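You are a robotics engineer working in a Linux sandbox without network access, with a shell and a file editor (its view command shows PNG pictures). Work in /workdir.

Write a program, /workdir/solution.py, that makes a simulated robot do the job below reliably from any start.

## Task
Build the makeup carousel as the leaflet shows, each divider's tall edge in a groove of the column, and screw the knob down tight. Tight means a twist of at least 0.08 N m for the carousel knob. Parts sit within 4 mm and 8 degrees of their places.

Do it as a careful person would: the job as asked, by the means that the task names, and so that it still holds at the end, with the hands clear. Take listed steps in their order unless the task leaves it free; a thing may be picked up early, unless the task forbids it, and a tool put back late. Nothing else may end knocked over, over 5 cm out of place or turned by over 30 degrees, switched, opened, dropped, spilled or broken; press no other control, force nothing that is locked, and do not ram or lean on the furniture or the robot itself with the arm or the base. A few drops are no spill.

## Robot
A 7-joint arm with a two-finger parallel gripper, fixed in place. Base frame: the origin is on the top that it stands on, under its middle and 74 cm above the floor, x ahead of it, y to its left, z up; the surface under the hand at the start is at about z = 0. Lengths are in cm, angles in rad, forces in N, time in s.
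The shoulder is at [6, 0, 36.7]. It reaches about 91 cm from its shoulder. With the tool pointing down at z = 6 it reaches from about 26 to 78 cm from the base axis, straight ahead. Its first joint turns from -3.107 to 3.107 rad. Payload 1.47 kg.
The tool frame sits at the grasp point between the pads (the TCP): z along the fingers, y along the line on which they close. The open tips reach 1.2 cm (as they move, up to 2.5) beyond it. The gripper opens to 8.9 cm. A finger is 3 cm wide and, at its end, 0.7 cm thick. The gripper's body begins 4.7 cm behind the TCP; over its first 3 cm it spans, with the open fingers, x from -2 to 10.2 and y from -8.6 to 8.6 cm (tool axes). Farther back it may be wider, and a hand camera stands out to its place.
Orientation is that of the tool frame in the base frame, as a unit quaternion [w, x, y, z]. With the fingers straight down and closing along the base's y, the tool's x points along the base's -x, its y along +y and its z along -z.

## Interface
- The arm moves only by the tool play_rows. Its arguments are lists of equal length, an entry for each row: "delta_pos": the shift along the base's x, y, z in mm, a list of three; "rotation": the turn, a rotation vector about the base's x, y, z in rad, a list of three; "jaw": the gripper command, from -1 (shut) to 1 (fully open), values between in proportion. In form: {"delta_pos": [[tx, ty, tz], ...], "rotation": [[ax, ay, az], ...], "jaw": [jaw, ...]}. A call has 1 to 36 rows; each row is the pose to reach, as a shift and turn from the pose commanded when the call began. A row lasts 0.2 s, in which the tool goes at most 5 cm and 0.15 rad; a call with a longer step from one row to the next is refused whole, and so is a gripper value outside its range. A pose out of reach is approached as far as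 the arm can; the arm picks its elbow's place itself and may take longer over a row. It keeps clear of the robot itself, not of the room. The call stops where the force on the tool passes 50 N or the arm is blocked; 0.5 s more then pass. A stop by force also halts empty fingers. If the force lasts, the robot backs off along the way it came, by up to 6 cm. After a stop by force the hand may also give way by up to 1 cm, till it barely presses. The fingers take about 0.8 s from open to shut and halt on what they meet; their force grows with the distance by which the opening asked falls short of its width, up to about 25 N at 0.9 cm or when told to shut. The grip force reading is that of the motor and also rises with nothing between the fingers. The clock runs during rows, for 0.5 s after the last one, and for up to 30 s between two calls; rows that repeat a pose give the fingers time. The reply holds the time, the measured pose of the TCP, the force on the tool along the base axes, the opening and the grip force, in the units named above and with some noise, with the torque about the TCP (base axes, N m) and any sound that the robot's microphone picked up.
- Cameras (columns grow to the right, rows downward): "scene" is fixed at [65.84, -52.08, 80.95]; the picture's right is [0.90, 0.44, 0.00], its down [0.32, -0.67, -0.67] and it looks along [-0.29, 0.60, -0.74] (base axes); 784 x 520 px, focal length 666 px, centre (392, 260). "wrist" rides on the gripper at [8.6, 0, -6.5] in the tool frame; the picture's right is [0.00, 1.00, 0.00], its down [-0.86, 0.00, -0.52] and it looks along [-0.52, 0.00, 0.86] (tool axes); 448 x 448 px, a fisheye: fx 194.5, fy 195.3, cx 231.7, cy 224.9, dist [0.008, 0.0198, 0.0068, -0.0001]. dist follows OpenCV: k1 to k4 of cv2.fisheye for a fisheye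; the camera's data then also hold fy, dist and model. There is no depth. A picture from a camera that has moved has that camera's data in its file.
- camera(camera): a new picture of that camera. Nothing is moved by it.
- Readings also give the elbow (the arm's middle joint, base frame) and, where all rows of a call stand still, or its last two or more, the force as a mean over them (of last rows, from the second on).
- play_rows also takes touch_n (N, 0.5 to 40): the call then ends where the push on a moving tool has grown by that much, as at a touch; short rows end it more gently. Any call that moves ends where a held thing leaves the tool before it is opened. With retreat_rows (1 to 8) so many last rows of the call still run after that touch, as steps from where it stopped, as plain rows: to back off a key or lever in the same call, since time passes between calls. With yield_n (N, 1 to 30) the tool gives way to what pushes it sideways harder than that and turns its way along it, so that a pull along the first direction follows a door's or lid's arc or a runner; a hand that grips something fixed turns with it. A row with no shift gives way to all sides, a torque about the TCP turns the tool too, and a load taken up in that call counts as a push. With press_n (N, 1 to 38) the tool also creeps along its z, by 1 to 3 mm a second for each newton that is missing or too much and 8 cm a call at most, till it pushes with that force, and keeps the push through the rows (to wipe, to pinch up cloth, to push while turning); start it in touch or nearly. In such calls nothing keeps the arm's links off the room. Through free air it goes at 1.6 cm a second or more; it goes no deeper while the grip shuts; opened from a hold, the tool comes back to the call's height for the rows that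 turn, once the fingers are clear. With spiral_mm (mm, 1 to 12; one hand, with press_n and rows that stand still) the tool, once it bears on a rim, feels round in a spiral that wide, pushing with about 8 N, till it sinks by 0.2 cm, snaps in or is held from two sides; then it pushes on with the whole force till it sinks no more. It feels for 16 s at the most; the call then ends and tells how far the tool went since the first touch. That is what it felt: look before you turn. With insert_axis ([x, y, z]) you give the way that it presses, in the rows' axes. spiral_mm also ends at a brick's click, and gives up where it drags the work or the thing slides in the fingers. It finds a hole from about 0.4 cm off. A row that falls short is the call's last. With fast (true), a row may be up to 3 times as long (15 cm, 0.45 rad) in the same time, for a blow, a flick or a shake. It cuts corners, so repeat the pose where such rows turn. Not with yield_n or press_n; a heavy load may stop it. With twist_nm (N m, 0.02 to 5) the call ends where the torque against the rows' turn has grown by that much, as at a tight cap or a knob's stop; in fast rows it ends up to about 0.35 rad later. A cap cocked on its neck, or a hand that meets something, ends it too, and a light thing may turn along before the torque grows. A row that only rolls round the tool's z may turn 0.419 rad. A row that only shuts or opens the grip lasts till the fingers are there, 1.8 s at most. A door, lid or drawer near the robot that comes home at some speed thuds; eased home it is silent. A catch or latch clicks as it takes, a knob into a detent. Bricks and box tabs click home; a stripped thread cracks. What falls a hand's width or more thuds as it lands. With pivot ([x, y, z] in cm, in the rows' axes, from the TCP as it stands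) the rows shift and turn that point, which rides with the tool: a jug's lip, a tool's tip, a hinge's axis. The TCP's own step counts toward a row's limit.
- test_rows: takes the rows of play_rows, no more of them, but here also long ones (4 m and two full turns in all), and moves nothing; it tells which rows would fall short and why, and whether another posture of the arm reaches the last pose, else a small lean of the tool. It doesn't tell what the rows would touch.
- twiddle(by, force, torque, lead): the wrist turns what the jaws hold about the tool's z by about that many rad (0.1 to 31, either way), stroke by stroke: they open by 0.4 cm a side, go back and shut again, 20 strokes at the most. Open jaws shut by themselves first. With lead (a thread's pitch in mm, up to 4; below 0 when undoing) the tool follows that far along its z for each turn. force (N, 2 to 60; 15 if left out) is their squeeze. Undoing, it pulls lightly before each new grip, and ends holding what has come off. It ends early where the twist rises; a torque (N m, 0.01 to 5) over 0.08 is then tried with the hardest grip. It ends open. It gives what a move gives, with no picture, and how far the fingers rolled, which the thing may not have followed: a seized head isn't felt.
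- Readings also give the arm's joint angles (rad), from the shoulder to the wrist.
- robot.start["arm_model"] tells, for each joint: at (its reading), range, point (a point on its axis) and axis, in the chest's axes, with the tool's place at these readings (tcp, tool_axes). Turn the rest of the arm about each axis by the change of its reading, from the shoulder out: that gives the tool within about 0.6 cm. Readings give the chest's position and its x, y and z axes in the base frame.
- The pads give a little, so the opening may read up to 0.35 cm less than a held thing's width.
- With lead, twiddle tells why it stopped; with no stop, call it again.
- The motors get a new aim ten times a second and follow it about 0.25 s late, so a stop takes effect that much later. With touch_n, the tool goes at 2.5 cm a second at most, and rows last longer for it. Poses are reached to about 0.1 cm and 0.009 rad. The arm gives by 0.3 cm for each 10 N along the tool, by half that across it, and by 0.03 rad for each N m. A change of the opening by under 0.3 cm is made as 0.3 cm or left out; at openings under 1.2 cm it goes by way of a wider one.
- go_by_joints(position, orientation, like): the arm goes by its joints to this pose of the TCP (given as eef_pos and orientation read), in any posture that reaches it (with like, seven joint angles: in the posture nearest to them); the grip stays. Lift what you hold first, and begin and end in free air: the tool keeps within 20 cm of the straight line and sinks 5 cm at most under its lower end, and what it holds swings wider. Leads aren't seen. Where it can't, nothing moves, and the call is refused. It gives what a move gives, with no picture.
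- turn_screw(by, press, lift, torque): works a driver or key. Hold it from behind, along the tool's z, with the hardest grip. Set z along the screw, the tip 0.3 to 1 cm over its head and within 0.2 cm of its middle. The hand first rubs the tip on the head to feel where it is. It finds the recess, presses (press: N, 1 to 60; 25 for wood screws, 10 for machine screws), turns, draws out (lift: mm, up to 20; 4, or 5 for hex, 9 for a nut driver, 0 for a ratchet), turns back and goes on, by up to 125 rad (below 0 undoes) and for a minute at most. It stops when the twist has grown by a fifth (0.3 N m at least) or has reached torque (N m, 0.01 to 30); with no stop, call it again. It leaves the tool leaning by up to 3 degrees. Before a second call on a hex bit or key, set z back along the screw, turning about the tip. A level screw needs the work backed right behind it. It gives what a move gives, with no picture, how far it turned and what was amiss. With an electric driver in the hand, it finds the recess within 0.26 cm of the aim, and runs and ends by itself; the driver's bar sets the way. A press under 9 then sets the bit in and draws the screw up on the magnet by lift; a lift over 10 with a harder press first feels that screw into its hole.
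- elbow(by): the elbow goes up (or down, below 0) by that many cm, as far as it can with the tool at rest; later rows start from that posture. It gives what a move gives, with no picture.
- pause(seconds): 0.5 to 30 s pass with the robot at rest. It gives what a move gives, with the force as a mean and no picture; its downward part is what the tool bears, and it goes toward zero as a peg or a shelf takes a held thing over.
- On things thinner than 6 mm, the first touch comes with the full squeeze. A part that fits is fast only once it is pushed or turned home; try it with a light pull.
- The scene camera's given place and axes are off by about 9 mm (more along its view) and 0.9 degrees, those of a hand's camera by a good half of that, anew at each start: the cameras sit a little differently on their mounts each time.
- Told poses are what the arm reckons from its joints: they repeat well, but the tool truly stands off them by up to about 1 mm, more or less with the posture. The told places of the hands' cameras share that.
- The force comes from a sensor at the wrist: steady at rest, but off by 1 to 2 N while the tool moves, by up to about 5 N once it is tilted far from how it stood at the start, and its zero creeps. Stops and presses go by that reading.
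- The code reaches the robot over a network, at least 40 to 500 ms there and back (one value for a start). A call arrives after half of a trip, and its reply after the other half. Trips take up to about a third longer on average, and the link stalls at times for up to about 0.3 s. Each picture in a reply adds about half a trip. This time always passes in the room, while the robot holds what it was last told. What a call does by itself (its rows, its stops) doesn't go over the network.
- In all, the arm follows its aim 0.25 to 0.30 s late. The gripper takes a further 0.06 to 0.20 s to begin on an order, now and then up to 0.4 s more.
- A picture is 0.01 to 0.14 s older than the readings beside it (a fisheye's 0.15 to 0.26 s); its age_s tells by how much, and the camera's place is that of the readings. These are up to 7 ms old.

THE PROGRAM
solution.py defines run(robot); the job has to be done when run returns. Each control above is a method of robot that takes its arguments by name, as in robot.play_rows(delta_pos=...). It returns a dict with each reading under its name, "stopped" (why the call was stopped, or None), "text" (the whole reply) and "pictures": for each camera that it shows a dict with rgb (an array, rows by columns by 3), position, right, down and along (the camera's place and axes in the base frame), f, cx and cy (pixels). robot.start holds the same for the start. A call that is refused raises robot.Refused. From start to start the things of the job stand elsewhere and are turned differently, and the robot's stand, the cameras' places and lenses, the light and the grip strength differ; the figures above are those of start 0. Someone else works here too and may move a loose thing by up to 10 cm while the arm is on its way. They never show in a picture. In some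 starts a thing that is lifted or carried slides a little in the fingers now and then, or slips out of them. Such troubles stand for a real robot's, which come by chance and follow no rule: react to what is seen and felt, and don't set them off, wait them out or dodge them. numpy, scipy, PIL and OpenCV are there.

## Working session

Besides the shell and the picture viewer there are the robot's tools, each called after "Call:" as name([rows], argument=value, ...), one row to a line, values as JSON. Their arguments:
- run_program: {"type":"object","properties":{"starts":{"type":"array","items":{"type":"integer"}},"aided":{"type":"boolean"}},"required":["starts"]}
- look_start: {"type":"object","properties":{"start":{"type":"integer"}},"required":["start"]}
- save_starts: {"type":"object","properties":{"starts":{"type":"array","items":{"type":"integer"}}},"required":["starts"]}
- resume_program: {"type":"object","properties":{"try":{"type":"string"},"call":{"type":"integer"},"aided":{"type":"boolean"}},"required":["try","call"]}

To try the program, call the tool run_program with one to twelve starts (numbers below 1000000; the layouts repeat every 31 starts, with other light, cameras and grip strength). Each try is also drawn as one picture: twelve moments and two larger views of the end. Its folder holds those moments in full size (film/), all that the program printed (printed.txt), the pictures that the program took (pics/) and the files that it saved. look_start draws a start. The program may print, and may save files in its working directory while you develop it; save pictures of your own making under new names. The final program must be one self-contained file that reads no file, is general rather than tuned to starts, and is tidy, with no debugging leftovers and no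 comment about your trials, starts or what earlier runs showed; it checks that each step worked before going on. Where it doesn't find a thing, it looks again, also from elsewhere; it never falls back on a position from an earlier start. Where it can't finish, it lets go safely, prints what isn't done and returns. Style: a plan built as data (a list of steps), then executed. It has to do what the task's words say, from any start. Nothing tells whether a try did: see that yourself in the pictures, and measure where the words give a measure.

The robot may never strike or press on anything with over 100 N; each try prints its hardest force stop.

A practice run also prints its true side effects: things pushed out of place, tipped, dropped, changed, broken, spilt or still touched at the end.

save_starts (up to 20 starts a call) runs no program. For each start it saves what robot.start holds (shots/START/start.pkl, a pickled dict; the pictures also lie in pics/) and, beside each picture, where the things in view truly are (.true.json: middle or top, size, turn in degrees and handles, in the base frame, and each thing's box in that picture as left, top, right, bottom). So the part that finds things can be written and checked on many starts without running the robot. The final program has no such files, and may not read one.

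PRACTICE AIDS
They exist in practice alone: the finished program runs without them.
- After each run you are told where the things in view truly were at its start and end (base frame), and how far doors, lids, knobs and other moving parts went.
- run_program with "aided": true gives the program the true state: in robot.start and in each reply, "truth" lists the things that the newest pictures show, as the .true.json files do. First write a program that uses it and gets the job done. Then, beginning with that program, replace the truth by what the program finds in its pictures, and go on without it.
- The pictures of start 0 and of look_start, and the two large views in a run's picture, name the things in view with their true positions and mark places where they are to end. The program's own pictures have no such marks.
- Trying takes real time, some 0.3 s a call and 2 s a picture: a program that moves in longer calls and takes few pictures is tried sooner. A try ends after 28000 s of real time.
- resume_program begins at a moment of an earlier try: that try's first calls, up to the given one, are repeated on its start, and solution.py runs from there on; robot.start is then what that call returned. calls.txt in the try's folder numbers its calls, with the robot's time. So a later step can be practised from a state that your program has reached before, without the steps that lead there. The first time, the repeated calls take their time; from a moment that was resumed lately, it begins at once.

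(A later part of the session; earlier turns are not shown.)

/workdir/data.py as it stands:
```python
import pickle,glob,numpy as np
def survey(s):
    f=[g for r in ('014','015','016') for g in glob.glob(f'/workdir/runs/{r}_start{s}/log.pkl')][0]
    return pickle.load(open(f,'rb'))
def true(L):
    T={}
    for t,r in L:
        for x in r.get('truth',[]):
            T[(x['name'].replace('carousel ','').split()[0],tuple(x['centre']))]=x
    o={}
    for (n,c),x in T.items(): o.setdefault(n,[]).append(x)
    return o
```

Call:
run_program(starts=[200,203,207,211,214,217,222,225,230,246])

```text
start 200: the program ran to its end; ended at 1028 s after 429 calls; force stops 0; side effects: none; picture: runs/044_start200/film.png
truly, at the start (base frame, cm): carousel foot middle [53.1, 8.7, 7.1], turned -26.0 degrees; large carousel dish middle [25.4, 16.7, 1.4], turned 154.0 degrees; grooved column middle [38.2, -6.6, 5.0], turned -100.0 degrees; carousel divider middle [50.0, -14.3, 5.4], turned -151.0 degrees; carousel divider middle [52.4, -18.6, 5.4], turned -151.0 degrees; carousel divider middle [54.9, -23.0, 5.4], turned -151.0 degrees; small carousel dish middle [74.0, -12.7, 1.2], turned -177.0 degrees; carousel knob middle [57.5, -9.6, 1.7], turned -32.0 degrees; slotted block middle [52.4, -18.6, 1.1], turned -61.0 degrees; leaflet middle [69.9, 21.7, 13.3], turned -44.0 degrees
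truly, at the end (base frame, cm): large carousel dish middle [53.2, 8.6, 3.2], turned -138.0 degrees; grooved column middle [53.1, 8.6, 7.2], turned -38.0 degrees; carousel divider middle [48.1, 9.4, 7.0], turned 169.0 degrees; carousel divider middle [54.9, 3.9, 7.0], turned -70.0 degrees; carousel divider middle [56.3, 12.5, 7.0], turned 50.0 degrees; small carousel dish middle [53.1, 8.6, 13.4], turned -172.0 degrees; carousel knob middle [53.1, 8.6, 14.7], turned 54.0 degrees; leaflet middle [69.9, 21.7, 13.3], turned -44.0 degrees; slotted block middle [52.4, -18.6, 1.1], turned -61.0 degrees
put the large dish over the rod: the large dish was no longer where it had been
set the knob on the rod: it slipped out of the fingers
The carousel is built and its knob is tight.

start 203: the program ran to its end; ended at 812 s after 360 calls; force stops 0; side effects: none; picture: runs/044_start203/film.png
truly, at the start (base frame, cm): carousel foot middle [41.1, -0.5, 7.1], turned -133.0 degrees; large carousel dish middle [25.5, 12.2, 1.4], turned 142.0 degrees; grooved column middle [41.3, 23.2, 5.0], turned 42.0 degrees; carousel divider middle [50.4, -18.7, 5.4], turned -100.0 degrees; carousel divider middle [55.3, -19.6, 5.4], turned -100.0 degrees; carousel divider middle [60.2, -20.5, 5.4], turned -100.0 degrees; small carousel dish middle [67.8, -7.9, 1.2], turned 98.0 degrees; carousel knob middle [50.3, 12.1, 1.7], turned 89.0 degrees; slotted block middle [55.3, -19.6, 1.1], turned -10.0 degrees
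truly, at the end (base frame, cm): large carousel dish middle [41.2, -0.5, 3.2], turned -102.0 degrees; carousel divider middle [36.3, 1.1, 7.0], turned 160.0 degrees; carousel divider middle [42.0, -5.5, 7.0], turned -81.0 degrees; carousel divider middle [44.8, 2.8, 7.0], turned 41.0 degrees; small carousel dish middle [41.1, -0.4, 13.4], turned 126.0 degrees; carousel knob middle [41.1, -0.5, 14.7], turned -4.0 degrees; slotted block middle [55.3, -19.6, 1.1], turned -9.0 degrees
put the second divider in a groove: it slipped out of the fingers
The carousel is built and its knob is tight.

start 207: the program ran to its end; ended at 1274 s after 490 calls; force stops 0; side effects: none; picture: runs/044_start207/film.png
truly, at the start (base frame, cm): carousel foot middle [52.6, -17.3, 7.1], turned 74.0 degrees; large carousel dish middle [28.3, -10.7, 1.4], turned 156.0 degrees; grooved column middle [43.0, 11.5, 5.0], turned -143.0 degrees; carousel divider middle [72.5, -7.9, 5.4], turned -111.0 degrees; carousel divider middle [77.2, -9.7, 5.4], turned -111.0 degrees; carousel divider middle [81.8, -11.5, 5.4], turned -111.0 degrees; small carousel dish middle [77.2, 6.2, 1.2], turned -62.0 degrees; carousel knob middle [57.9, 7.3, 1.7], turned -45.0 degrees; leaflet middle [49.7, 26.3, 13.3], turned 0.0 degrees
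truly, at the end (base frame, cm): large carousel dish middle [52.6, -17.3, 3.2], turned 161.0 degrees; carousel divider middle [48.7, -14.0, 7.0], turned 140.0 degrees; carousel divider middle [51.6, -22.3, 7.0], turned -100.0 degrees; carousel divider middle [57.4, -15.5, 7.0], turned 20.0 degrees; small carousel dish middle [52.6, -17.3, 13.4], turned -88.0 degrees; carousel knob middle [52.6, -17.3, 14.7], turned -141.0 degrees; slotted block middle [73.5, -8.3, 1.1], turned -21.0 degrees
put the large dish over the rod: the large dish was no longer where it had been
put the large dish over the rod: the large dish was no longer where it had been
put the large dish over the rod: the large dish was no longer where it had been
set the knob on the rod: it slipped out of the fingers
set the knob on the rod: the knob lies the other way round
The carousel is built and its knob is tight.

start 211: the program ran to its end; ended at 752 s after 324 calls; force stops 0; side effects: none; picture: runs/044_start211/film.png
truly, at the start (base frame, cm): carousel foot middle [35.5, 34.1, 7.1], turned 39.0 degrees; large carousel dish middle [29.0, 7.5, 1.4], turned -168.0 degrees; grooved column middle [29.2, 51.5, 5.0], turned -140.0 degrees; carousel divider middle [54.2, 38.6, 5.4], turned -22.0 degrees; carousel divider middle [56.1, 43.2, 5.4], turned -22.0 degrees; carousel divider middle [57.9, 47.9, 5.4], turned -22.0 degrees; small carousel dish middle [44.9, 52.8, 1.2], turned 129.0 degrees; carousel knob middle [43.7, 21.7, 1.7], turned 77.0 degrees; slotted block middle [56.1, 43.2, 1.1], turned 68.0 degrees; leaflet middle [11.4, 55.1, 13.3], turned 45.0 degrees
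truly, at the end (base frame, cm): large carousel dish middle [35.5, 34.1, 3.2], turned -43.0 degrees; carousel divider middle [31.2, 31.3, 7.0], turned -147.0 degrees; carousel divider middle [40.0, 31.8, 7.0], turned -27.0 degrees; carousel divider middle [35.1, 39.0, 7.0], turned 95.0 degrees; small carousel dish middle [35.6, 34.1, 13.4], turned 126.0 degrees; carousel knob middle [35.5, 34.1, 14.7], turned -163.0 degrees; leaflet middle [11.4, 55.1, 13.3], turned 45.0 degrees; slotted block middle [56.1, 43.3, 1.1], turned 68.0 degrees
put the large dish over the rod: the large dish was no longer where it had been
The carousel is built and its knob is tight.

start 214: the program ran to its end; ended at 835 s after 346 calls; force stops 0; side effects: none; picture: runs/044_start214/film.png
truly, at the start (base frame, cm): carousel foot middle [27.6, 53.2, 7.1], turned 70.0 degrees; large carousel dish middle [21.6, 75.9, 1.4], turned 90.0 degrees; grooved column middle [42.2, 61.0, 5.0], turned 12.0 degrees; carousel divider middle [22.6, 36.6, 5.4], turned -166.0 degrees; carousel divider middle [23.8, 31.8, 5.4], turned -166.0 degrees; carousel divider middle [25.0, 26.9, 5.4], turned -166.0 degrees; small carousel dish middle [40.8, 20.9, 1.2], turned -167.0 degrees; carousel knob middle [12.6, 61.7, 1.7], turned -33.0 degrees; slotted block middle [23.8, 31.8, 1.1], turned -76.0 degrees
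truly, at the end (base frame, cm): large carousel dish middle [23.6, 52.2, 3.2], turned 115.0 degrees; carousel divider middle [21.5, 56.7, 7.0], turned 115.0 degrees; carousel divider middle [28.7, 51.6, 7.0], turned -6.0 degrees; carousel divider middle [20.6, 48.1, 7.0], turned -127.0 degrees; small carousel dish middle [23.6, 52.2, 13.4], turned -117.0 degrees; carousel knob middle [23.6, 52.2, 14.7], turned -90.0 degrees; slotted block middle [23.8, 31.8, 1.1], turned -76.0 degrees
The carousel is built and its knob is tight.

start 217: the program ran to its end; ended at 761 s after 300 calls; force stops 0; side effects: none; picture: runs/044_start217/film.png
truly, at the start (base frame, cm): carousel foot middle [45.3, 10.9, 7.1], turned -115.0 degrees; large carousel dish middle [17.2, 23.2, 1.4], turned 115.0 degrees; grooved column middle [39.9, 26.1, 5.0], turned 6.0 degrees; carousel divider middle [43.2, -11.0, 5.4], turned -126.0 degrees; carousel divider middle [47.3, -13.9, 5.4], turned -126.0 degrees; carousel divider middle [51.4, -16.8, 5.4], turned -126.0 degrees; small carousel dish middle [64.1, -7.4, 1.2], turned 73.0 degrees; carousel knob middle [26.9, 4.0, 1.7], turned -142.0 degrees; leaflet middle [66.3, 27.0, 13.3], turned -46.0 degrees; slotted block middle [47.3, -13.9, 1.1], turned -36.0 degrees
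truly, at the end (base frame, cm): large carousel dish middle [45.4, 10.9, 3.2], turned 64.0 degrees; grooved column middle [45.2, 10.9, 7.2], turned -17.0 degrees; carousel divider middle [40.4, 9.5, 7.0], turned -164.0 degrees; carousel divider middle [48.7, 7.2, 7.0], turned -46.0 degrees; small carousel dish middle [45.3, 10.9, 13.4], turned 81.0 degrees; carousel knob middle [45.3, 10.9, 14.7], turned -91.0 degrees; slotted block middle [47.3, -13.9, 1.1], turned -35.0 degrees; leaflet middle [66.3, 27.0, 13.3], turned -46.0 degrees
The carousel is built and its knob is tight.

start 222: the program ran to its end; ended at 728 s after 319 calls; force stops 0; side effects: none; picture: runs/044_start222/film.png
truly, at the start (base frame, cm): carousel foot middle [33.7, -32.6, 7.1], turned -128.0 degrees; large carousel dish middle [27.9, -6.0, 1.4], turned 126.0 degrees; grooved column middle [50.4, -3.6, 5.0], turned 68.0 degrees; carousel divider middle [16.5, -39.8, 5.4], turned 164.0 degrees; carousel divider middle [15.2, -44.6, 5.4], turned 164.0 degrees; carousel divider middle [13.8, -49.4, 5.4], turned 164.0 degrees; small carousel dish middle [42.6, -57.1, 1.2], turned 10.0 degrees; carousel knob middle [46.5, -18.0, 1.7], turned 84.0 degrees; leaflet middle [64.1, -35.0, 13.3], turned -89.0 degrees
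truly, at the end (base frame, cm): large carousel dish middle [33.7, -32.7, 3.2], turned 98.0 degrees; carousel divider middle [31.7, -28.0, 7.0], turned 113.0 degrees; carousel divider middle [30.8, -36.7, 7.0], turned -126.0 degrees; carousel divider middle [38.6, -33.1, 7.0], turned -5.0 degrees; small carousel dish middle [33.7, -32.6, 13.4], turned -22.0 degrees; carousel knob middle [33.7, -32.6, 14.7], turned 112.0 degrees; slotted block middle [15.2, -44.6, 1.1], turned -106.0 degrees; leaflet middle [64.1, -35.0, 13.3], turned -89.0 degrees
put the small dish over the rod: the small dish was no longer where it had been
The carousel is built and its knob is tight.

start 225: the program ran to its end; ended at 816 s after 339 calls; force stops 0; side effects: none; picture: runs/044_start225/film.png
truly, at the start (base frame, cm): carousel foot middle [47.3, 3.3, 7.1], turned 83.0 degrees; large carousel dish middle [24.4, 15.4, 1.4], turned -176.0 degrees; grooved column middle [29.4, 33.8, 5.0], turned -142.0 degrees; carousel divider middle [69.0, 15.7, 5.4], turned -86.0 degrees; carousel divider middle [74.0, 16.0, 5.4], turned -86.0 degrees; carousel divider middle [79.0, 16.3, 5.4], turned -86.0 degrees; small carousel dish middle [45.6, 30.3, 1.2], turned 30.0 degrees; carousel knob middle [66.6, 4.9, 1.7], turned 69.0 degrees; leaflet middle [47.1, 51.5, 13.3], turned 0.0 degrees
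truly, at the end (base frame, cm): large carousel dish middle [47.3, 3.5, 3.2], turned 147.0 degrees; carousel divider middle [42.2, 3.3, 7.0], turned -180.0 degrees; carousel divider middle [49.8, -0.9, 7.0], turned -59.0 degrees; carousel divider middle [49.6, 7.9, 7.0], turned 63.0 degrees; small carousel dish middle [47.2, 3.4, 13.4], turned 10.0 degrees; carousel knob middle [47.3, 3.4, 14.7], turned 66.0 degrees
put the small dish over the rod: it slipped out of the fingers
The carousel is built and its knob is tight.

start 230: the program ran to its end; ended at 1058 s after 461 calls; force stops 0; side effects: none; picture: runs/044_start230/film.png
truly, at the start (base frame, cm): carousel foot middle [19.0, 39.8, 7.1], turned -87.0 degrees; large carousel dish middle [27.5, 60.7, 1.4], turned 94.0 degrees; grooved column middle [46.4, 56.4, 5.0], turned -120.0 degrees; carousel divider middle [23.0, 26.3, 5.4], turned -150.0 degrees; carousel divider middle [25.5, 22.0, 5.4], turned -150.0 degrees; carousel divider middle [28.0, 17.7, 5.4], turned -150.0 degrees; small carousel dish middle [44.8, 3.9, 1.2], turned 87.0 degrees; carousel knob middle [36.4, 34.6, 1.7], turned 14.0 degrees; slotted block middle [25.5, 22.0, 1.1], turned -60.0 degrees; leaflet middle [65.4, 36.7, 13.3], turned -88.0 degrees
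truly, at the end (base frame, cm): large carousel dish middle [19.0, 39.8, 3.2], turned 97.0 degrees; carousel divider middle [17.0, 44.3, 7.0], turned 113.0 degrees; small carousel dish middle [19.0, 39.7, 13.4], turned 151.0 degrees; carousel knob middle [19.0, 39.7, 14.7], turned 92.0 degrees; slotted block middle [25.5, 22.0, 1.1], turned -60.0 degrees
put the small dish over the rod: the small dish was no longer where it had been
put the small dish over the rod: the small dish was no longer where it had been
put the small dish over the rod: the small dish was no longer where it had been
put the small dish over the rod: the small dish was no longer where it had been
put the small dish over the rod: the small dish was no longer where it had been
The carousel is built and its knob is tight.

start 246: the program ran to its end; ended at 830 s after 330 calls; force stops 0; side effects: none; picture: runs/044_start246/film.png
truly, at the start (base frame, cm): carousel foot middle [42.4, 25.3, 7.1], turned 132.0 degrees; large carousel dish middle [30.8, 0.5, 1.4], turned -163.0 degrees; grooved column middle [28.0, 32.0, 5.0], turned -32.0 degrees; carousel divider middle [62.2, 29.9, 5.4], turned -48.0 degrees; carousel divider middle [65.9, 33.2, 5.4], turned -48.0 degrees; carousel divider middle [69.6, 36.6, 5.4], turned -48.0 degrees; small carousel dish middle [54.8, 46.8, 1.2], turned 4.0 degrees; carousel knob middle [20.8, 26.4, 1.7], turned -115.0 degrees; leaflet middle [20.9, 47.7, 13.3], turned 49.0 degrees
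truly, at the end (base frame, cm): large carousel dish middle [42.2, 25.4, 3.2], turned -121.0 degrees; carousel divider middle [46.0, 22.0, 7.0], turned -41.0 degrees; carousel divider middle [43.1, 30.2, 7.0], turned 79.0 degrees; small carousel dish middle [42.2, 25.3, 13.4], turned -1.0 degrees; carousel knob middle [42.2, 25.3, 14.7], turned -74.0 degrees; leaflet middle [20.9, 47.7, 13.3], turned 49.0 degrees; slotted block middle [65.2, 32.6, 1.1], turned 42.0 degrees
set the knob on the rod: the knob was no longer where it had been
The carousel is built and its knob is tight.
```

```bash
cd /workdir; python - <<'E'
import glob,cv2,numpy as np
ims=[]
for d in sorted(glob.glob('runs/044_start*')):
    f=sorted(glob.glob(d+'/pics/*_wrist.png'),key=lambda f:int(f.split('/')[-1].split('_')[0]))[-1]
    im=cv2.imread(f)[20:200,140:320]; im=cv2.resize(im,(270,270),interpolation=cv2.INTER_CUBIC)
    cv2.putText(im,d[-3:],(4,16),0,.55,(0,255,0),2); ims.append(im)
cv2.imwrite('tmp/o.png',np.vstack([np.hstack(ims[:5]),np.hstack(ims[5:])]))
E
for s in 230 207; do echo $s; grep camera runs/044_start$s/calls.txt | awk '{printf "%s ",$1}'; echo; ls runs/044_start$s/pics/*wrist.png | wc -l; done; ls runs/044_start230/pics/*wrist.png | sed 's/.*\///; s/_wrist.png//' | tr '\n' ' '
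```

```text
230
6 9 12 15 18 21 24 27 30 33 36 41 45 51 54 70 74 78 84 87 102 108 112 118 122 141 147 151 158 162 179 185 189 196 200 213 217 221 226 229 232 235 238 241 247 251 256 259 262 265 268 271 277 281 285 289 292 295 298 301 304 310 314 318 321 324 327 330 333 339 343 347 351 354 357 360 363 366 372 376 382 385 398 402 406 412 415 431 434 446 449 452 455 458 461 
96
207
6 9 12 15 18 21 24 27 30 33 36 42 48 53 56 59 62 65 68 76 80 85 88 91 94 97 100 105 109 113 118 121 124 127 130 133 141 145 151 154 168 172 176 182 185 197 201 205 212 216 231 235 239 245 249 263 267 271 278 282 289 303 307 311 317 320 331 335 339 350 353 356 359 362 365 369 374 378 382 396 402 419 423 439 443 449 452 472 475 487 490 
92
000 007 011 015 019 022 026 030 034 038 042 046 052 057 065 068 088 092 097 105 108 126 133 137 144 149 170 177 181 189 194 213 219 223 231 235 250 254 259 264 267 271 274 277 280 287 291 297 300 303 306 310 313 319 324 328 332 335 339 342 345 348 355 359 363 366 370 373 376 379 386 390 394 398 401 405 408 411 414 420 425 431 434 447 452 456 462 465 482 485 499 502 505 509 512 515 
```

View /workdir/tmp/o.png

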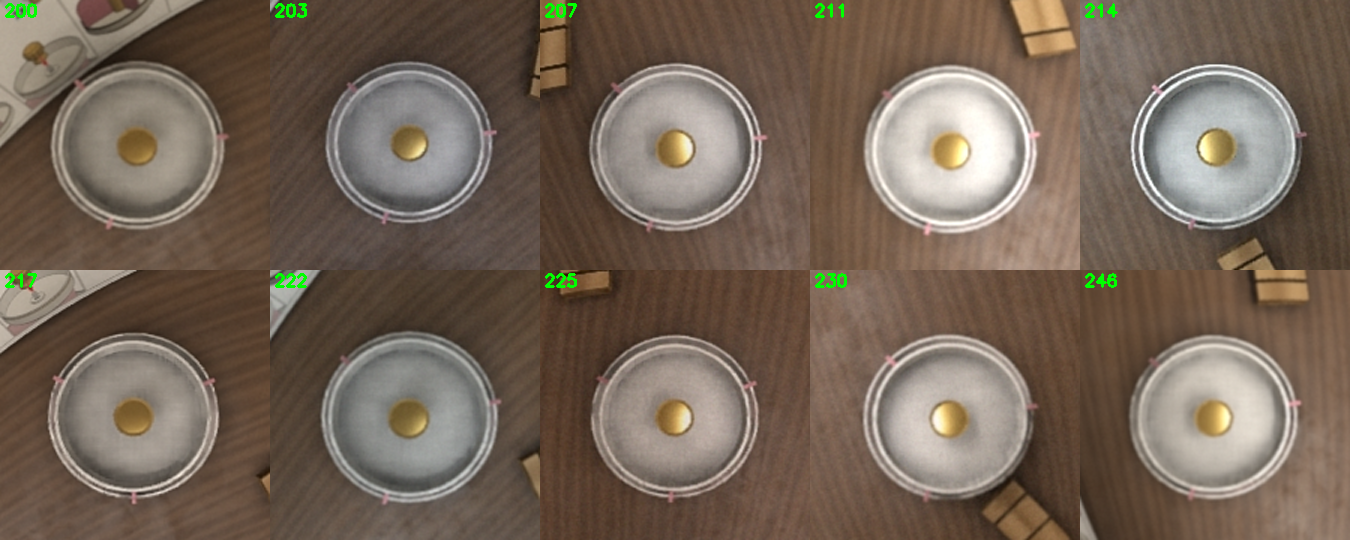

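```bash
cd /workdir && cmp solution.py final_v2.py && echo same && wc -l solution.py && cat runs/044_start230/printed.txt && echo ------- && cat runs/044_start207/printed.txt && ls src
```

```text
same
1905 solution.py
put the small dish over the rod: the small dish was no longer where it had been
put the small dish over the rod: the small dish was no longer where it had been
put the small dish over the rod: the small dish was no longer where it had been
put the small dish over the rod: the small dish was no longer where it had been
put the small dish over the rod: the small dish was no longer where it had been
The carousel is built and its knob is tight.
-------
put the large dish over the rod: the large dish was no longer where it had been
put the large dish over the rod: the large dish was no longer where it had been
put the large dish over the rod: the large dish was no longer where it had been
set the knob on the rod: it slipped out of the fingers
set the knob on the rod: the knob lies the other way round
The carousel is built and its knob is tight.
a_base.py
b_parts.py
c_view.py
d_fit.py
e_search.py
f_arm.py
g_room.py
h_scout.py
i_hand.py
j_build.py
```

```bash
cd /workdir && grep -n "no longer where" -B45 -A25 solution.py | sed -n 1,220p
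```

```text
1251-        for rise in np.arange(0, depth, 0.05):
1252-            points = tips + rise * back
1253-            if min(self.room.clearance(points, [thing]), thing.gaps(points).min() - 0.15, points[:, 2].min()) > 0.07:
1254-                grasp.tool = thing.pose.inverse() @ tool.shifted(rise * back)
1255-                grasp.grazing = depth - rise < 0.5
1256-                return not grasp.grazing or grasp.grip.width > 8
1257-        return False
1258-
1259-    def choose_grasp(self, thing):
1260-        """The grasp that gets on with the job best and leaves the hand the most room, or None."""
1261-        best, best_score = None, -np.inf
1262-        for cost, grasp in self.conceivable_grasps(thing):
1263-            if 3 - cost < best_score:
1264-                break
1265-            if not self.fit_fingers(thing, grasp):
1266-                continue
1267-            tool, hand = thing.pose @ grasp.tool, hand_points(grasp.grip.opening)
1268-            points = np.vstack([tool(hand) + rise * way_out(tool) for rise in (0, 2, 4, 8)])
1269-            room = self.room.clearance(points, [thing])
1270-            own = thing.gaps(points) - np.tile(np.where(hand[:, 2] < -4, 0.7, 0.1), 4)
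1271-            pitch = grasp.pitch if grasp.final else putting_pitch(grasp)
1272-            if pitch is not None and min(room, own.min(), points[:, 2].min()) > 0.05:
1273-                score = min(room, 3) - 0.5 / (room + 0.1) - cost - 5 * (abs(pitch - grasp.pitch) > 1) - 0.5 * abs(pitch)
1274-                if score > best_score:
1275-                    best, best_score = grasp, score
1276-        return best
1277-
1278-    # -- taking
1279-
1280-    def loose(self, part):
1281-        """The loose parts of that kind, fallen ones first, then the nearest; one on the carousel comes alone."""
1282-        room = self.room
1283-        if all(thing.part is not part for thing in room.loose):
1284-            room.add(self.search(part, room.foot.p))
1285-        things = sorted((thing for thing in room.loose if thing.part is part),
1286-                        key=lambda thing: (thing.standing, thing.pose.p[2], flat(thing.middle - SHOULDER)))
1287-        return [thing for thing in things if flat(thing.middle - room.foot.p) < 11] or things
1288-
1289-    def find_again(self, thing):
1290-        self.room.loose.remove(thing)
1291-        self.room.add(self.search(thing.part, thing.middle))
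1292-
1293-    def expect(self, thing, seen):
1294-        if not seen:
1295-            self.find_again(thing)
1296:            raise Trouble(f"the {thing.part.name} was no longer where it had been")
1297-
1298-    def take(self, part):
1299-        """Ends with the part held so that it can be built in."""
1300-        for _ in range(5):
1301-            if self.held is not None and not self.grasp.final:
1302-                self.put_down()
1303-            if self.held is None:
1304-                things = self.loose(part)
1305-                if not any(map(self.pick_up, things)) and not any(map(self.drag, things)):
1306-                    self.find_again(things[0])
1307-                    break
1308-            if self.held is not None and self.grasp.final:
1309-                return
1310-        raise Trouble(f"no way was found to take the {part.name}")
1311-
1312-    def pick_up(self, thing):
1313-        """Makes sure of the thing's place from right above, grips it and lifts it; tells whether there is a grasp."""
1314-        arm, part, grasp = self.arm, thing.part, self.choose_grasp(thing)
1315-        if grasp is None:
1316-            return False
1317-        tool = thing.pose @ grasp.tool
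1318-        arm.open_to(grasp.grip.opening)
1319-        view = self.look_from(self.sight_pose(thing.middle, tool.R))
1320-        pose = self.examine(view, thing)
1321-        self.expect(thing, pose is not None)
--
1691-            if index % 6 == 0:
1692-                self.see_held(arm.look())
1693-            over = self.room.foot.p + peck + UP * (ROD_TIP.height + 0.8)
1694-            arm.settle(self.held.pose.p, over, self.holding_at(over, yaw).R)
1695-            arm.feel(-UP * 2.1, 3.5, 0.12)
1696-            self.check_grip()
1697-            if self.is_caught() if part is KNOB else self.held_height() < ROD_TIP.height - 0.8:
1698-                return
1699-        raise Trouble(f"the {part.name} does not go onto the rod")
1700-
1701-    def thread_on(self, part):
1702-        """Puts a round part over the rod and lowers it onto its seat."""
1703-        arm, room = self.arm, self.room
1704-        self.take(part)
1705-        turns = np.add.outer(GROOVES, [0, -0.3, 0.3]).ravel() if part is COLUMN else np.arange(0, 2 * np.pi, 0.2)
1706-        yaw = self.choose_seat(bearing(room.foot.p) + np.pi + turns)
1707-        self.see_held(self.look_at_carousel(self.holding_at(room.foot.p, yaw).R))
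1708-        if part is LARGE_DISH and self.space_for_dish(room.foot) < 0.3:
1709-            raise Trouble("there is no room round the foot")
1710-        self.travel(self.holding_at(room.foot.p + UP * CARRY_HEIGHT, yaw))
1711-        with contextlib.suppress(Slipped):      # it may have slid into its place
1712-            self.find_rod(yaw)
1713-            if part in HOLE_TOP:
1714-                self.lower(SEATS[part], 0.4)
1715-            else:
1716-                arm.press(10 if part is COLUMN else 6)
1717-            if self.held_height() > SEATS[part] + 0.8:
1718-                raise Trouble(f"the {part.name} did not go down to its seat")
1719-        self.leave(Thing(part, Pose.upright(0, 0, SEATS[part], yaw)))
1720-
1721-    def find_groove(self, groove):
1722-        """Brings the held divider's lower corner into the groove that lies at that angle round the column."""
1723-        arm, column = self.arm, self.built(COLUMN)[0]
1724-
1725-        def above(out, beside=0.0):
1726-            yaw = column.pose.yaw + groove
1727-            return self.holding_at(Pose.upright(*self.room.foot.p, yaw)([out, beside, COLUMN_TOP + 1.5]), yaw)
1728-
1729-        self.look_at_carousel(above(0).R)
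1730-        touched = None
1731-        for out, beside in GROOVE_PECKS:
1732-            self.travel(above(4.0))
1733-            view = arm.look()
1734-            slide = self.see_tip(view, None if touched is None else COLUMN_TOP + view.tool.p[2] - touched)
1735-            if not self.see_carousel(view):
1736:                raise Trouble("the carousel is no longer where it was")
1737-            arm.move(above(4.0))
1738-            gauging = touched is None and slide > 0.7    # then the corner's height is first felt beside the groove
1739-            entry = above(1.2, 0.9) if gauging else above(out, beside)
1740-            arm.settle(self.held.pose.p, entry(self.held.pose.p), entry.R, 0.2 if gauging else 0.025)
1741-            blocked = arm.feel(-UP * (3.2 + slide * gauging), 3.5, 0.15)
1742-            self.check_grip()
1743-            if not blocked and not gauging:
1744-                return
1745-            touched = arm.pose.p[2] if blocked else None
1746-        raise Trouble("the divider does not go into the groove")
1747-
1748-    def slot_in(self, part):
1749-        """Slides a divider down a free groove of the column, tall edge first."""
1750-        arm, column = self.arm, self.built(COLUMN)[0]
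1751-        self.take(part)
1752-        free = [angle for angle in GROOVES
1753-                if all(abs(wrap(column.pose.yaw + angle - thing.pose.yaw)) > 1 for thing in self.built(DIVIDER))]
1754-        groove = self.choose_seat(column.pose.yaw + np.array(free), GROOVE_BOTTOM) - column.pose.yaw
1755-        self.find_groove(groove)
1756-        seat = Pose.upright(0, 0, SEATS[part], column.pose.yaw + groove) @ Pose([GROOVE_BOTTOM, 0, 0])
1757-        with contextlib.suppress(Slipped):      # it may have slid into its place
1758-            self.lower(SEATS[LARGE_DISH] + LARGE_DISH.height + 1.0, 0)
1759-            arm.feel(-1.3 * seat.R[:, 0], 2, 0.05)
1760-            self.lower(SEATS[part], 1.2)
1761-            if self.held_height() > SEATS[part] + 1.2:
```

```bash
cd /workdir && sed -n 1312,1400p solution.py; grep -n "def examine" -A32 solution.py; grep -n "def search" -A50 solution.py
```

```text
    def pick_up(self, thing):
        """Makes sure of the thing's place from right above, grips it and lifts it; tells whether there is a grasp."""
        arm, part, grasp = self.arm, thing.part, self.choose_grasp(thing)
        if grasp is None:
            return False
        tool = thing.pose @ grasp.tool
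        arm.open_to(grasp.grip.opening)
        view = self.look_from(self.sight_pose(thing.middle, tool.R))
        pose = self.examine(view, thing)
        self.expect(thing, pose is not None)
        if part is KNOB and knob_reversed(view, pose):
            thing.pose = rested(part, end_for_end(part, pose))
            raise Trouble("the knob lies the other way round")
        if part.radius and thing.standing:
            grasp.tool = Pose(axes=pose.R.T @ thing.pose.R) @ grasp.tool
        thing.pose, tool = pose, pose @ grasp.tool
        back = way_out(tool)
        view = self.look_from(tool.shifted(back * (((thing.corners - tool.p) @ back).max() + 4.6)))
        again = fit_outline([view], part, pose)
        self.expect(thing, flat(again(part.middle) - thing.middle) < 0.5 and likeness([view], part, pose) > 0.3)
        self.close_on(thing, grasp)
        if thing.slotted:
            self.pull_block(thing)
        arm.move(arm.aim.shifted(2.2 * back), 0.6)
        self.draw_out()
        return True

    def close_on(self, thing, grasp):
        arm, part, tool = self.arm, thing.part, thing.pose @ grasp.tool
        back = way_out(tool)
        if arm.feel(tool.p + back * grasp.grazing * 0.6 - arm.aim.p, 4):
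            raise Trouble(f"the fingers met something on the way to the {part.name}")
        if grasp.grazing and arm.feel(-1.3 * back, 3, 0.08):
            arm.move(arm.aim.shifted(back * (grasp.grip.advance + 0.05)))
        arm.open_to(0)
        if abs(arm.width - grasp.grip.width) > 0.25:
            raise Trouble(f"the fingers did not close on the {part.name}")
        error = np.r_[tool.inverse()(arm.pose.p), turn_between(tool.R, arm.pose.R) @ tool.R]
        self.room.loose.remove(thing)
        self.held, self.grasp = Thing(part, grasp.tool.nudged(error * [1, 0, 1, 0, 1, 0]).inverse()), grasp

    def pull_block(self, handle):
        """Draws the block a little nearer by the gripped divider if another one stands just out of reach."""
        arm, room = self.arm, self.room
        others = [thing for thing in room.loose if thing.slotted]
        nearer = handle.pose.R[:, 1] * np.sign((SHOULDER - handle.middle) @ handle.pose.R[:, 1])

        def reached(distance):
            shifted = [Thing(DIVIDER, thing.pose.shifted(distance * nearer)) for thing in others]
            return all(any(grasp.final for _, grasp in self.conceivable_grasps(thing)) for thing in shifted)

        distance = next((each for each in np.arange(0, self.block_leeway + 0.5, 0.2) if reached(each - 0.5)), 0)
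        distance = min(distance, self.block_leeway)
        corners = np.vstack([thing.corners for thing in room.block + [handle]]) + distance * nearer
        if distance > 0.1 and room.clearance(corners, room.block + others) > 0.5:
            start = arm.pose.p
            arm.feel(distance * nearer, 6, 0.2)
            self.block_leeway -= distance
            for thing in room.block + others:
                thing.pose = thing.pose.shifted((arm.pose.p - start) * [1, 1, 0])

    def draw_out(self):
        """Moves a part that lay under something sideways until the way up is free."""
        start, body = self.arm.aim, self.body()
        for distance, angle in itertools.product(np.arange(0, 14, 1.5), np.arange(0, 2 * np.pi, np.pi / 8)):
            goal = start.shifted(distance * heading(angle))
            rising = min(self.room.fixture_gaps(goal.shifted(rise * UP)(body)).min() for rise in range(2, 12, 2))
            if rising > min(1.2, 0.8 + distance) and not overreach(goal) and (
                    not distance or min(self.room.clearance(pose(body)) for pose in line(start, goal, 2)) > 0.3):
                return self.arm.move(goal, 1.5) if distance else None

    # -- dragging what can't be gripped where it lies

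    def touches(self, thing):
        """Free poses of the shut hand with its fingertips on top of the thing, the best first."""
        hand, options = hand_points(0), []
        for offset in [np.zeros(3)] + [3 * heading(angle) for angle in ALL_ROUND[::4]]:
            plumb_line = (thing.middle + offset) * [1, 1, 0] + np.outer(np.arange(16, 0, -0.1), UP)
            for point, twist, pitch in itertools.product(plumb_line[thing.gaps(plumb_line) < 0][:1],
                                                         np.arange(-2.5, 2.6, 0.5), (0, -0.4, 0.4, -0.8, 0.8)):
                axes = pointing_down(bearing(point) + twist, pitch)
                tool = Pose(point - axes @ [0, 0, 2.45] + UP * (0.3 + 1.5 * abs(pitch)), axes)
                room = self.room.suits_arm(tool) and min(
                    self.room.clearance(tool(hand) + rise * UP, [thing]) for rise in (0, 4, 8))
                if room > 0.5 and tool(hand)[:, 2].min() > 0:
                    cost = 2 * abs(pitch) + 0.5 * flat(offset) + self.random.uniform(0, 0.2 + 0.3 * self.misses)
                    options.append((cost - min(room, 2), tool))
        return [tool for _, tool in sorted(options, key=lambda option: option[0])]

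1136:    def examine(self, view, thing):
1137-        """The thing's exact pose from a view from above, or None if it isn't there any more."""
1138-        pose = fit_outline([view], thing.part, thing.pose)
1139-        if likeness([view], thing.part, pose) < 0.5:
1140-            return None
1141-        if thing.part is DIVIDER or not thing.standing:
1142-            return pose
1143-        if thing.part is COLUMN:
1144-            exact, share = fit_column(view, pose)
1145-        else:
1146-            exact, share = fit_rim(view, thing.part, pose, FLOATING[:3] if thing.part.colour == "white" else SLIDING)
1147-        return exact.at_height(pose.p[2]) if share > 0.6 and abs(exact.p[2] - pose.p[2]) < 0.6 else None
1148-
1149-
1150-# ---------------------------------------------------------------- taking and putting down
1151-
1152-PAD = 1.4                                   # from the TCP to the middle of the shut pads
1153-PITCHES = np.arange(-20, 20) * np.pi / 20
1154-ALL_ROUND = np.arange(28) * np.pi / 14
1155-LEANING = 0.17                              # of a divider that is stood against the large dish
1156-
1157-
1158-@dataclass(eq=False)
1159-class Grip:
1160-    """A way to hold a part. The tool's yaws are in the part's frame, and the pads' middle turns with them."""
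1161-    part: Part
1162-    yaws: list
1163-    pads: tuple
1164-    opening: float
1165-    width: float
1166-    builds: bool = True     # whether the part can be built in from this grip
1167-
1168-    def tool(self, yaw, pitch):
1123:    def search(self, part, last_seen):
1124-        """Looks for a lost part: first round where it was last seen, then all over the table."""
1125-        self.arm.open_to(8.9)
1126-        for station in [last_seen, *self.stations()]:
1127-            score, pose = self.spot_fallen(self.survey(station, 36), part, np.r_[station[:2], 15], 45)
1128-            if score > 0.3:
1129-                middle = pose(part.middle)
1130-                score, pose = self.spot_fallen(self.survey(middle, 22 + middle[2] / 2), part, middle, 12)
1131-                if score > 0.5:
1132-                    pose = end_for_end(part, pose) if part is COLUMN and pose.R[2, 2] < 0 else pose     # its ends are alike
1133-                    return Thing(part, pose if pose.R[2, 2] == 1 else rested(part, pose))
1134-        raise Trouble(f"the {part.name} was not found")
1135-
1136-    def examine(self, view, thing):
1137-        """The thing's exact pose from a view from above, or None if it isn't there any more."""
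1138-        pose = fit_outline([view], thing.part, thing.pose)
1139-        if likeness([view], thing.part, pose) < 0.5:
1140-            return None
1141-        if thing.part is DIVIDER or not thing.standing:
1142-            return pose
1143-        if thing.part is COLUMN:
1144-            exact, share = fit_column(view, pose)
1145-        else:
1146-            exact, share = fit_rim(view, thing.part, pose, FLOATING[:3] if thing.part.colour == "white" else SLIDING)
1147-        return exact.at_height(pose.p[2]) if share > 0.6 and abs(exact.p[2] - pose.p[2]) < 0.6 else None
1148-
1149-
1150-# ---------------------------------------------------------------- taking and putting down
1151-
1152-PAD = 1.4                                   # from the TCP to the middle of the shut pads
1153-PITCHES = np.arange(-20, 20) * np.pi / 20
1154-ALL_ROUND = np.arange(28) * np.pi / 14
1155-LEANING = 0.17                              # of a divider that is stood against the large dish
1156-
1157-
1158-@dataclass(eq=False)
1159-class Grip:
1160-    """A way to hold a part. The tool's yaws are in the part's frame, and the pads' middle turns with them."""
1161-    part: Part
1162-    yaws: list
1163-    pads: tuple
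1164-    opening: float
1165-    width: float
1166-    builds: bool = True     # whether the part can be built in from this grip
1167-
1168-    def tool(self, yaw, pitch):
1169-        axes = pointing_down(0, pitch)
1170-        return Pose.upright(0, 0, 0, yaw) @ Pose(self.pads - (PAD - finger_retreat(self.width)) * axes[:, 2], axes)
1171-
1172-    @property
1173-    def advance(self):
```

```bash
cd /workdir && ls runs/044_start230 runs/044_start230/pics | head -80; sed -n 250,435p runs/044_start230/calls.txt | cut -c1-140 | head -200
```

```text
runs/044_start230:
calls.txt
film
film.png
pics
printed.txt
solution.py

runs/044_start230/pics:
000_scene.json
000_scene.png
000_wrist.json
000_wrist.png
007_wrist.json
007_wrist.png
011_wrist.json
011_wrist.png
015_wrist.json
015_wrist.png
019_wrist.json
019_wrist.png
022_wrist.json
022_wrist.png
026_wrist.json
026_wrist.png
030_wrist.json
030_wrist.png
034_wrist.json
034_wrist.png
038_wrist.json
038_wrist.png
042_wrist.json
042_wrist.png
046_wrist.json
046_wrist.png
052_wrist.json
052_wrist.png
057_wrist.json
057_wrist.png
065_wrist.json
065_wrist.png
068_wrist.json
068_wrist.png
088_wrist.json
088_wrist.png
092_wrist.json
092_wrist.png
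097_wrist.json
097_wrist.png
105_wrist.json
105_wrist.png
108_wrist.json
108_wrist.png
126_wrist.json
126_wrist.png
133_wrist.json
133_wrist.png
137_wrist.json
137_wrist.png
144_wrist.json
144_wrist.png
149_wrist.json
149_wrist.png
170_wrist.json
170_wrist.png
177_wrist.json
177_wrist.png
181_wrist.json
181_wrist.png
189_wrist.json
189_wrist.png
194_wrist.json
194_wrist.png
213_wrist.json
213_wrist.png
219_wrist.json
219_wrist.png
223_wrist.json
223_wrist.png
231_wrist.json
250 481.7 s play_rows
251 481.8 s camera
252 483.5 s play_rows
253 491.4 s play_rows
254 492.9 s play_rows
255 493.8 s play_rows
256 493.9 s camera
257 500.0 s play_rows
258 500.9 s play_rows
259 501.0 s camera
260 507.2 s play_rows
261 508.0 s play_rows
262 508.1 s camera
263 511.5 s play_rows
264 512.4 s play_rows
265 512.5 s camera
266 518.7 s play_rows
267 519.5 s play_rows
268 519.6 s camera
269 525.8 s play_rows
270 526.7 s play_rows
271 526.8 s camera
272 528.8 s play_rows
273 529.6 s play_rows
274 537.6 s play_rows
275 539.6 s play_rows
276 540.5 s play_rows
277 540.6 s camera
278 542.6 s play_rows
279 548.7 s play_rows
280 549.5 s play_rows
281 549.6 s camera
282 552.4 s play_rows
283 557.7 s play_rows
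284 558.5 s play_rows
285 558.6 s camera
286 560.1 s play_rows
287 567.5 s play_rows
288 568.3 s play_rows
289 568.4 s camera
290 574.6 s play_rows
291 575.5 s play_rows
292 575.5 s camera
293 581.7 s play_rows
294 582.6 s play_rows
295 582.7 s camera
296 586.1 s play_rows
297 587.0 s play_rows
298 587.1 s camera
299 593.3 s play_rows
300 594.1 s play_rows
301 594.2 s camera
302 600.4 s play_rows
303 601.3 s play_rows
304 601.4 s camera
305 603.4 s play_rows
306 604.3 s play_rows
307 606.2 s play_rows
308 611.6 s play_rows
309 612.4 s play_rows
310 612.5 s camera
311 615.3 s play_rows
312 620.5 s play_rows
313 621.4 s play_rows
314 621.5 s camera
315 623.2 s play_rows
316 630.5 s play_rows
317 631.4 s play_rows
318 631.5 s camera
319 637.7 s play_rows
320 638.5 s play_rows
321 638.6 s camera
322 644.8 s play_rows
323 645.7 s play_rows
324 645.8 s camera
325 649.4 s play_rows
326 650.2 s play_rows
327 650.3 s camera
328 656.5 s play_rows
329 657.4 s play_rows
330 657.5 s camera
331 663.6 s play_rows
332 664.5 s play_rows
333 664.6 s camera
334 666.7 s play_rows
335 667.5 s play_rows
336 675.5 s play_rows
337 678.2 s play_rows
338 679.0 s play_rows
339 679.1 s camera
340 681.2 s play_rows
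341 686.9 s play_rows
342 687.8 s play_rows
343 687.9 s camera
344 690.4 s play_rows
345 695.7 s play_rows
346 696.5 s play_rows
347 696.6 s camera
348 698.1 s play_rows
349 706.1 s play_rows
350 706.9 s play_rows
351 707.0 s camera
352 713.2 s play_rows
353 714.1 s play_rows
354 714.2 s camera
355 720.4 s play_rows
356 721.2 s play_rows
357 721.3 s camera
358 724.8 s play_rows
359 725.6 s play_rows
360 725.7 s camera
361 731.9 s play_rows
362 732.8 s play_rows
363 732.9 s camera
364 739.1 s play_rows
365 739.9 s play_rows
366 740.0 s camera
367 742.0 s play_rows
368 742.9 s play_rows
369 744.6 s play_rows
370 751.4 s play_rows
371 752.2 s play_rows
372 752.3 s camera
373 754.5 s play_rows
374 759.7 s play_rows
375 760.6 s play_rows
376 760.7 s camera
377 763.4 s play_rows
378 764.9 s play_rows
379 766.7 s play_rows
380 773.7 s play_rows
381 774.6 s play_rows
382 774.7 s camera
383 777.3 s play_rows
384 778.1 s play_rows
385 778.2 s camera
386 779.4 s play_rows
387 780.4 s play_rows
388 781.5 s play_rows
389 782.5 s play_rows
390 786.8 s play_rows
391 788.5 s play_rows
392 789.7 s play_rows
393 791.2 s play_rows
394 792.0 s play_rows
395 793.6 s play_rows
396 795.4 s play_rows
397 796.3 s play_rows
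398 796.4 s camera
399 798.1 s play_rows
400 802.9 s play_rows
401 803.8 s play_rows
402 803.9 s camera
403 806.0 s play_rows
404 810.9 s play_rows
405 811.8 s play_rows
406 811.9 s camera
407 814.8 s play_rows
408 816.6 s play_rows
409 818.5 s play_rows
410 824.6 s play_rows
411 825.5 s play_rows
412 825.6 s camera
413 827.8 s play_rows
414 828.6 s play_rows
415 828.7 s camera
416 829.9 s play_rows
417 830.9 s play_rows
418 832.0 s play_rows
419 833.0 s play_rows
420 836.2 s play_rows
421 837.7 s play_rows
422 839.0 s play_rows
423 839.9 s play_rows
424 842.9 s play_rows
425 844.6 s play_rows
426 846.0 s play_rows
427 846.9 s play_rows
428 848.4 s play_rows
429 849.8 s play_rows
430 850.7 s play_rows
431 850.8 s camera
432 853.0 s play_rows
433 853.8 s play_rows
434 853.9 s camera
435 855.2 s play_rows
```

```bash
cd /workdir && ls runs/044_start230/pics/*.png | xargs -n1 basename | tr '\n' ' '; grep -c camera runs/044_start230/calls.txt; cat pv.py | head -40; cat lib.py | head -60
```

```text
000_scene.png 000_wrist.png 007_wrist.png 011_wrist.png 015_wrist.png 019_wrist.png 022_wrist.png 026_wrist.png 030_wrist.png 034_wrist.png 038_wrist.png 042_wrist.png 046_wrist.png 052_wrist.png 057_wrist.png 065_wrist.png 068_wrist.png 088_wrist.png 092_wrist.png 097_wrist.png 105_wrist.png 108_wrist.png 126_wrist.png 133_wrist.png 137_wrist.png 144_wrist.png 149_wrist.png 170_wrist.png 177_wrist.png 181_wrist.png 189_wrist.png 194_wrist.png 213_wrist.png 219_wrist.png 223_wrist.png 231_wrist.png 235_wrist.png 250_wrist.png 254_wrist.png 259_wrist.png 264_wrist.png 267_wrist.png 271_wrist.png 274_wrist.png 277_wrist.png 280_wrist.png 287_wrist.png 291_wrist.png 297_wrist.png 300_wrist.png 303_wrist.png 306_wrist.png 310_wrist.png 313_wrist.png 319_wrist.png 324_wrist.png 328_wrist.png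 332_wrist.png 335_wrist.png 339_wrist.png 342_wrist.png 345_wrist.png 348_wrist.png 355_wrist.png 359_wrist.png 363_wrist.png 366_wrist.png 370_wrist.png 373_wrist.png 376_wrist.png 379_wrist.png 386_wrist.png 390_wrist.png 394_wrist.png 398_wrist.png 401_wrist.png 405_wrist.png 408_wrist.png 411_wrist.png 414_wrist.png 420_wrist.png 425_wrist.png 431_wrist.png 434_wrist.png 447_wrist.png 452_wrist.png 456_wrist.png 462_wrist.png 465_wrist.png 482_wrist.png 485_wrist.png 499_wrist.png 502_wrist.png 505_wrist.png 509_wrist.png 512_wrist.png 515_wrist.png 95
"""pv.py out cols scale run:call[:crop] ... -> montage of logged wrist pictures"""
import sys,pickle,cv2,numpy as np
def pic(run,i,cam='wrist'):
    L=pickle.load(open(f'/workdir/runs/{run}/log.pkl','rb'))
    return cv2.imdecode(L[i][2]['pictures'][cam]['rgb'],1)[...,::-1]
if __name__=='__main__':
    cols,scale=int(sys.argv[1]),float(sys.argv[2]); ims=[]
    for a in sys.argv[3:]:
        p=a.split(':'); im=pic(p[0],int(p[1]))
        if len(p)>2: x0,y0,x1,y1=map(int,p[2].split(',')); im=im[y0:y1,x0:x1]
        ims.append(cv2.resize(im,None,fx=scale,fy=scale,interpolation=cv2.INTER_CUBIC))
    while len(ims)%cols: ims.append(ims[0]*0)
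    cv2.imwrite('/workdir/tmp/o.png',np.vstack([np.hstack(ims[i:i+cols]) for i in range(0,len(ims),cols)]))
from data import *; from mont import mont
import glob as _g
for _f in sorted(_g.glob('/workdir/src/*.py')): exec(compile(open(_f).read(),_f,'exec'))
from dev import q2R
def toolof(r): return Pose(r['eef_pos'],q2R(r['orientation']))
def views(L,tags,mount=np.zeros(6)):
    return [View(r['pictures']['wrist'],toolof(r['last']),r['last']['width'],mount) for t,r in L if t in tags]
def tpose(t,part):
    y=np.radians(t['yaw']); P=Pose.upright(*t['centre'][:2],t['foot_top_z'][0],y)
    if part is DIVIDER: P=P@Pose([-4.1,0,0])
    return P
def draw(v,items,scale=2,img=None):
    im=cv2.resize((v.rgb if img is None else np.dstack([img*255]*3)).astype(np.uint8)[...,::-1],None,fx=scale,fy=scale,interpolation=cv2.INTER_CUBIC)
    for P in items:
        for u in v.pixels(P): cv2.circle(im,tuple(np.round(((u+.5)*scale-.5)*16).astype(int).tolist()),12,(0,255,0),-1,cv2.LINE_AA,4)
    return im
import re as _re
class Run:
    def __init__(s,name):
        s.name=name; s.L=pickle.load(open(f'/workdir/runs/{name}/log.pkl','rb')); s.notes=open(f'/workdir/runs/{name}/notes.txt').read().split('\n')
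        m=[l for l in s.notes if '] fine [' in l]
        s.mount=np.array(m[-1].split('fine [')[1].split(']')[0].split(),float) if m else np.zeros(6)
    def view(s,i):
        r=s.L[i][2]; p=dict(r['pictures']['wrist']); p['rgb']=cv2.imdecode(p['rgb'],1)
        return View(p,toolof(r['last']),r['last']['width'],s.mount)
    def calls(s,text): return [int(l[1:].split()[0]) for l in s.notes if text in l]
    def truth(s,i,name,near=None):
        T=[t for t in s.L[i][2].get('truth',[]) if name.split()[-1] in t['name'] and name.split()[0] in t['name']]
        if near is None: return T
        return min(T,key=lambda t:np.linalg.norm(np.array(t['centre'])-near)) if T else None
```

```bash
cd /workdir && python - <<'E'
import cv2,numpy as np
ids=[259,264,267,271,274,277,280,287,291,297,300,303]
ims=[]
for i in ids:
    im=cv2.imread(f'runs/044_start230/pics/{i:03d}_wrist.png'); cv2.putText(im,str(i),(5,25),0,0.8,(0,255,0),2); ims.append(im)
cv2.imwrite('tmp/o.png',np.vstack([np.hstack(ims[i:i+4]) for i in range(0,12,4)]))
E
cat runs/044_start230/pics/264_wrist.json
```

```text
{"position": [39.71, -7.65, 42.4], "right": [-0.9121, 0.4099, 0.005], "down": [0.3535, 0.7803, 0.5159], "along": [0.2075, 0.4724, -0.8567], "f": 194.5, "cx": 231.7, "cy": 224.9, "fy": 195.3, "dist": [0.008, 0.0198, 0.0068, -0.0001], "model": "fisheye", "age_s": 0.157}
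```

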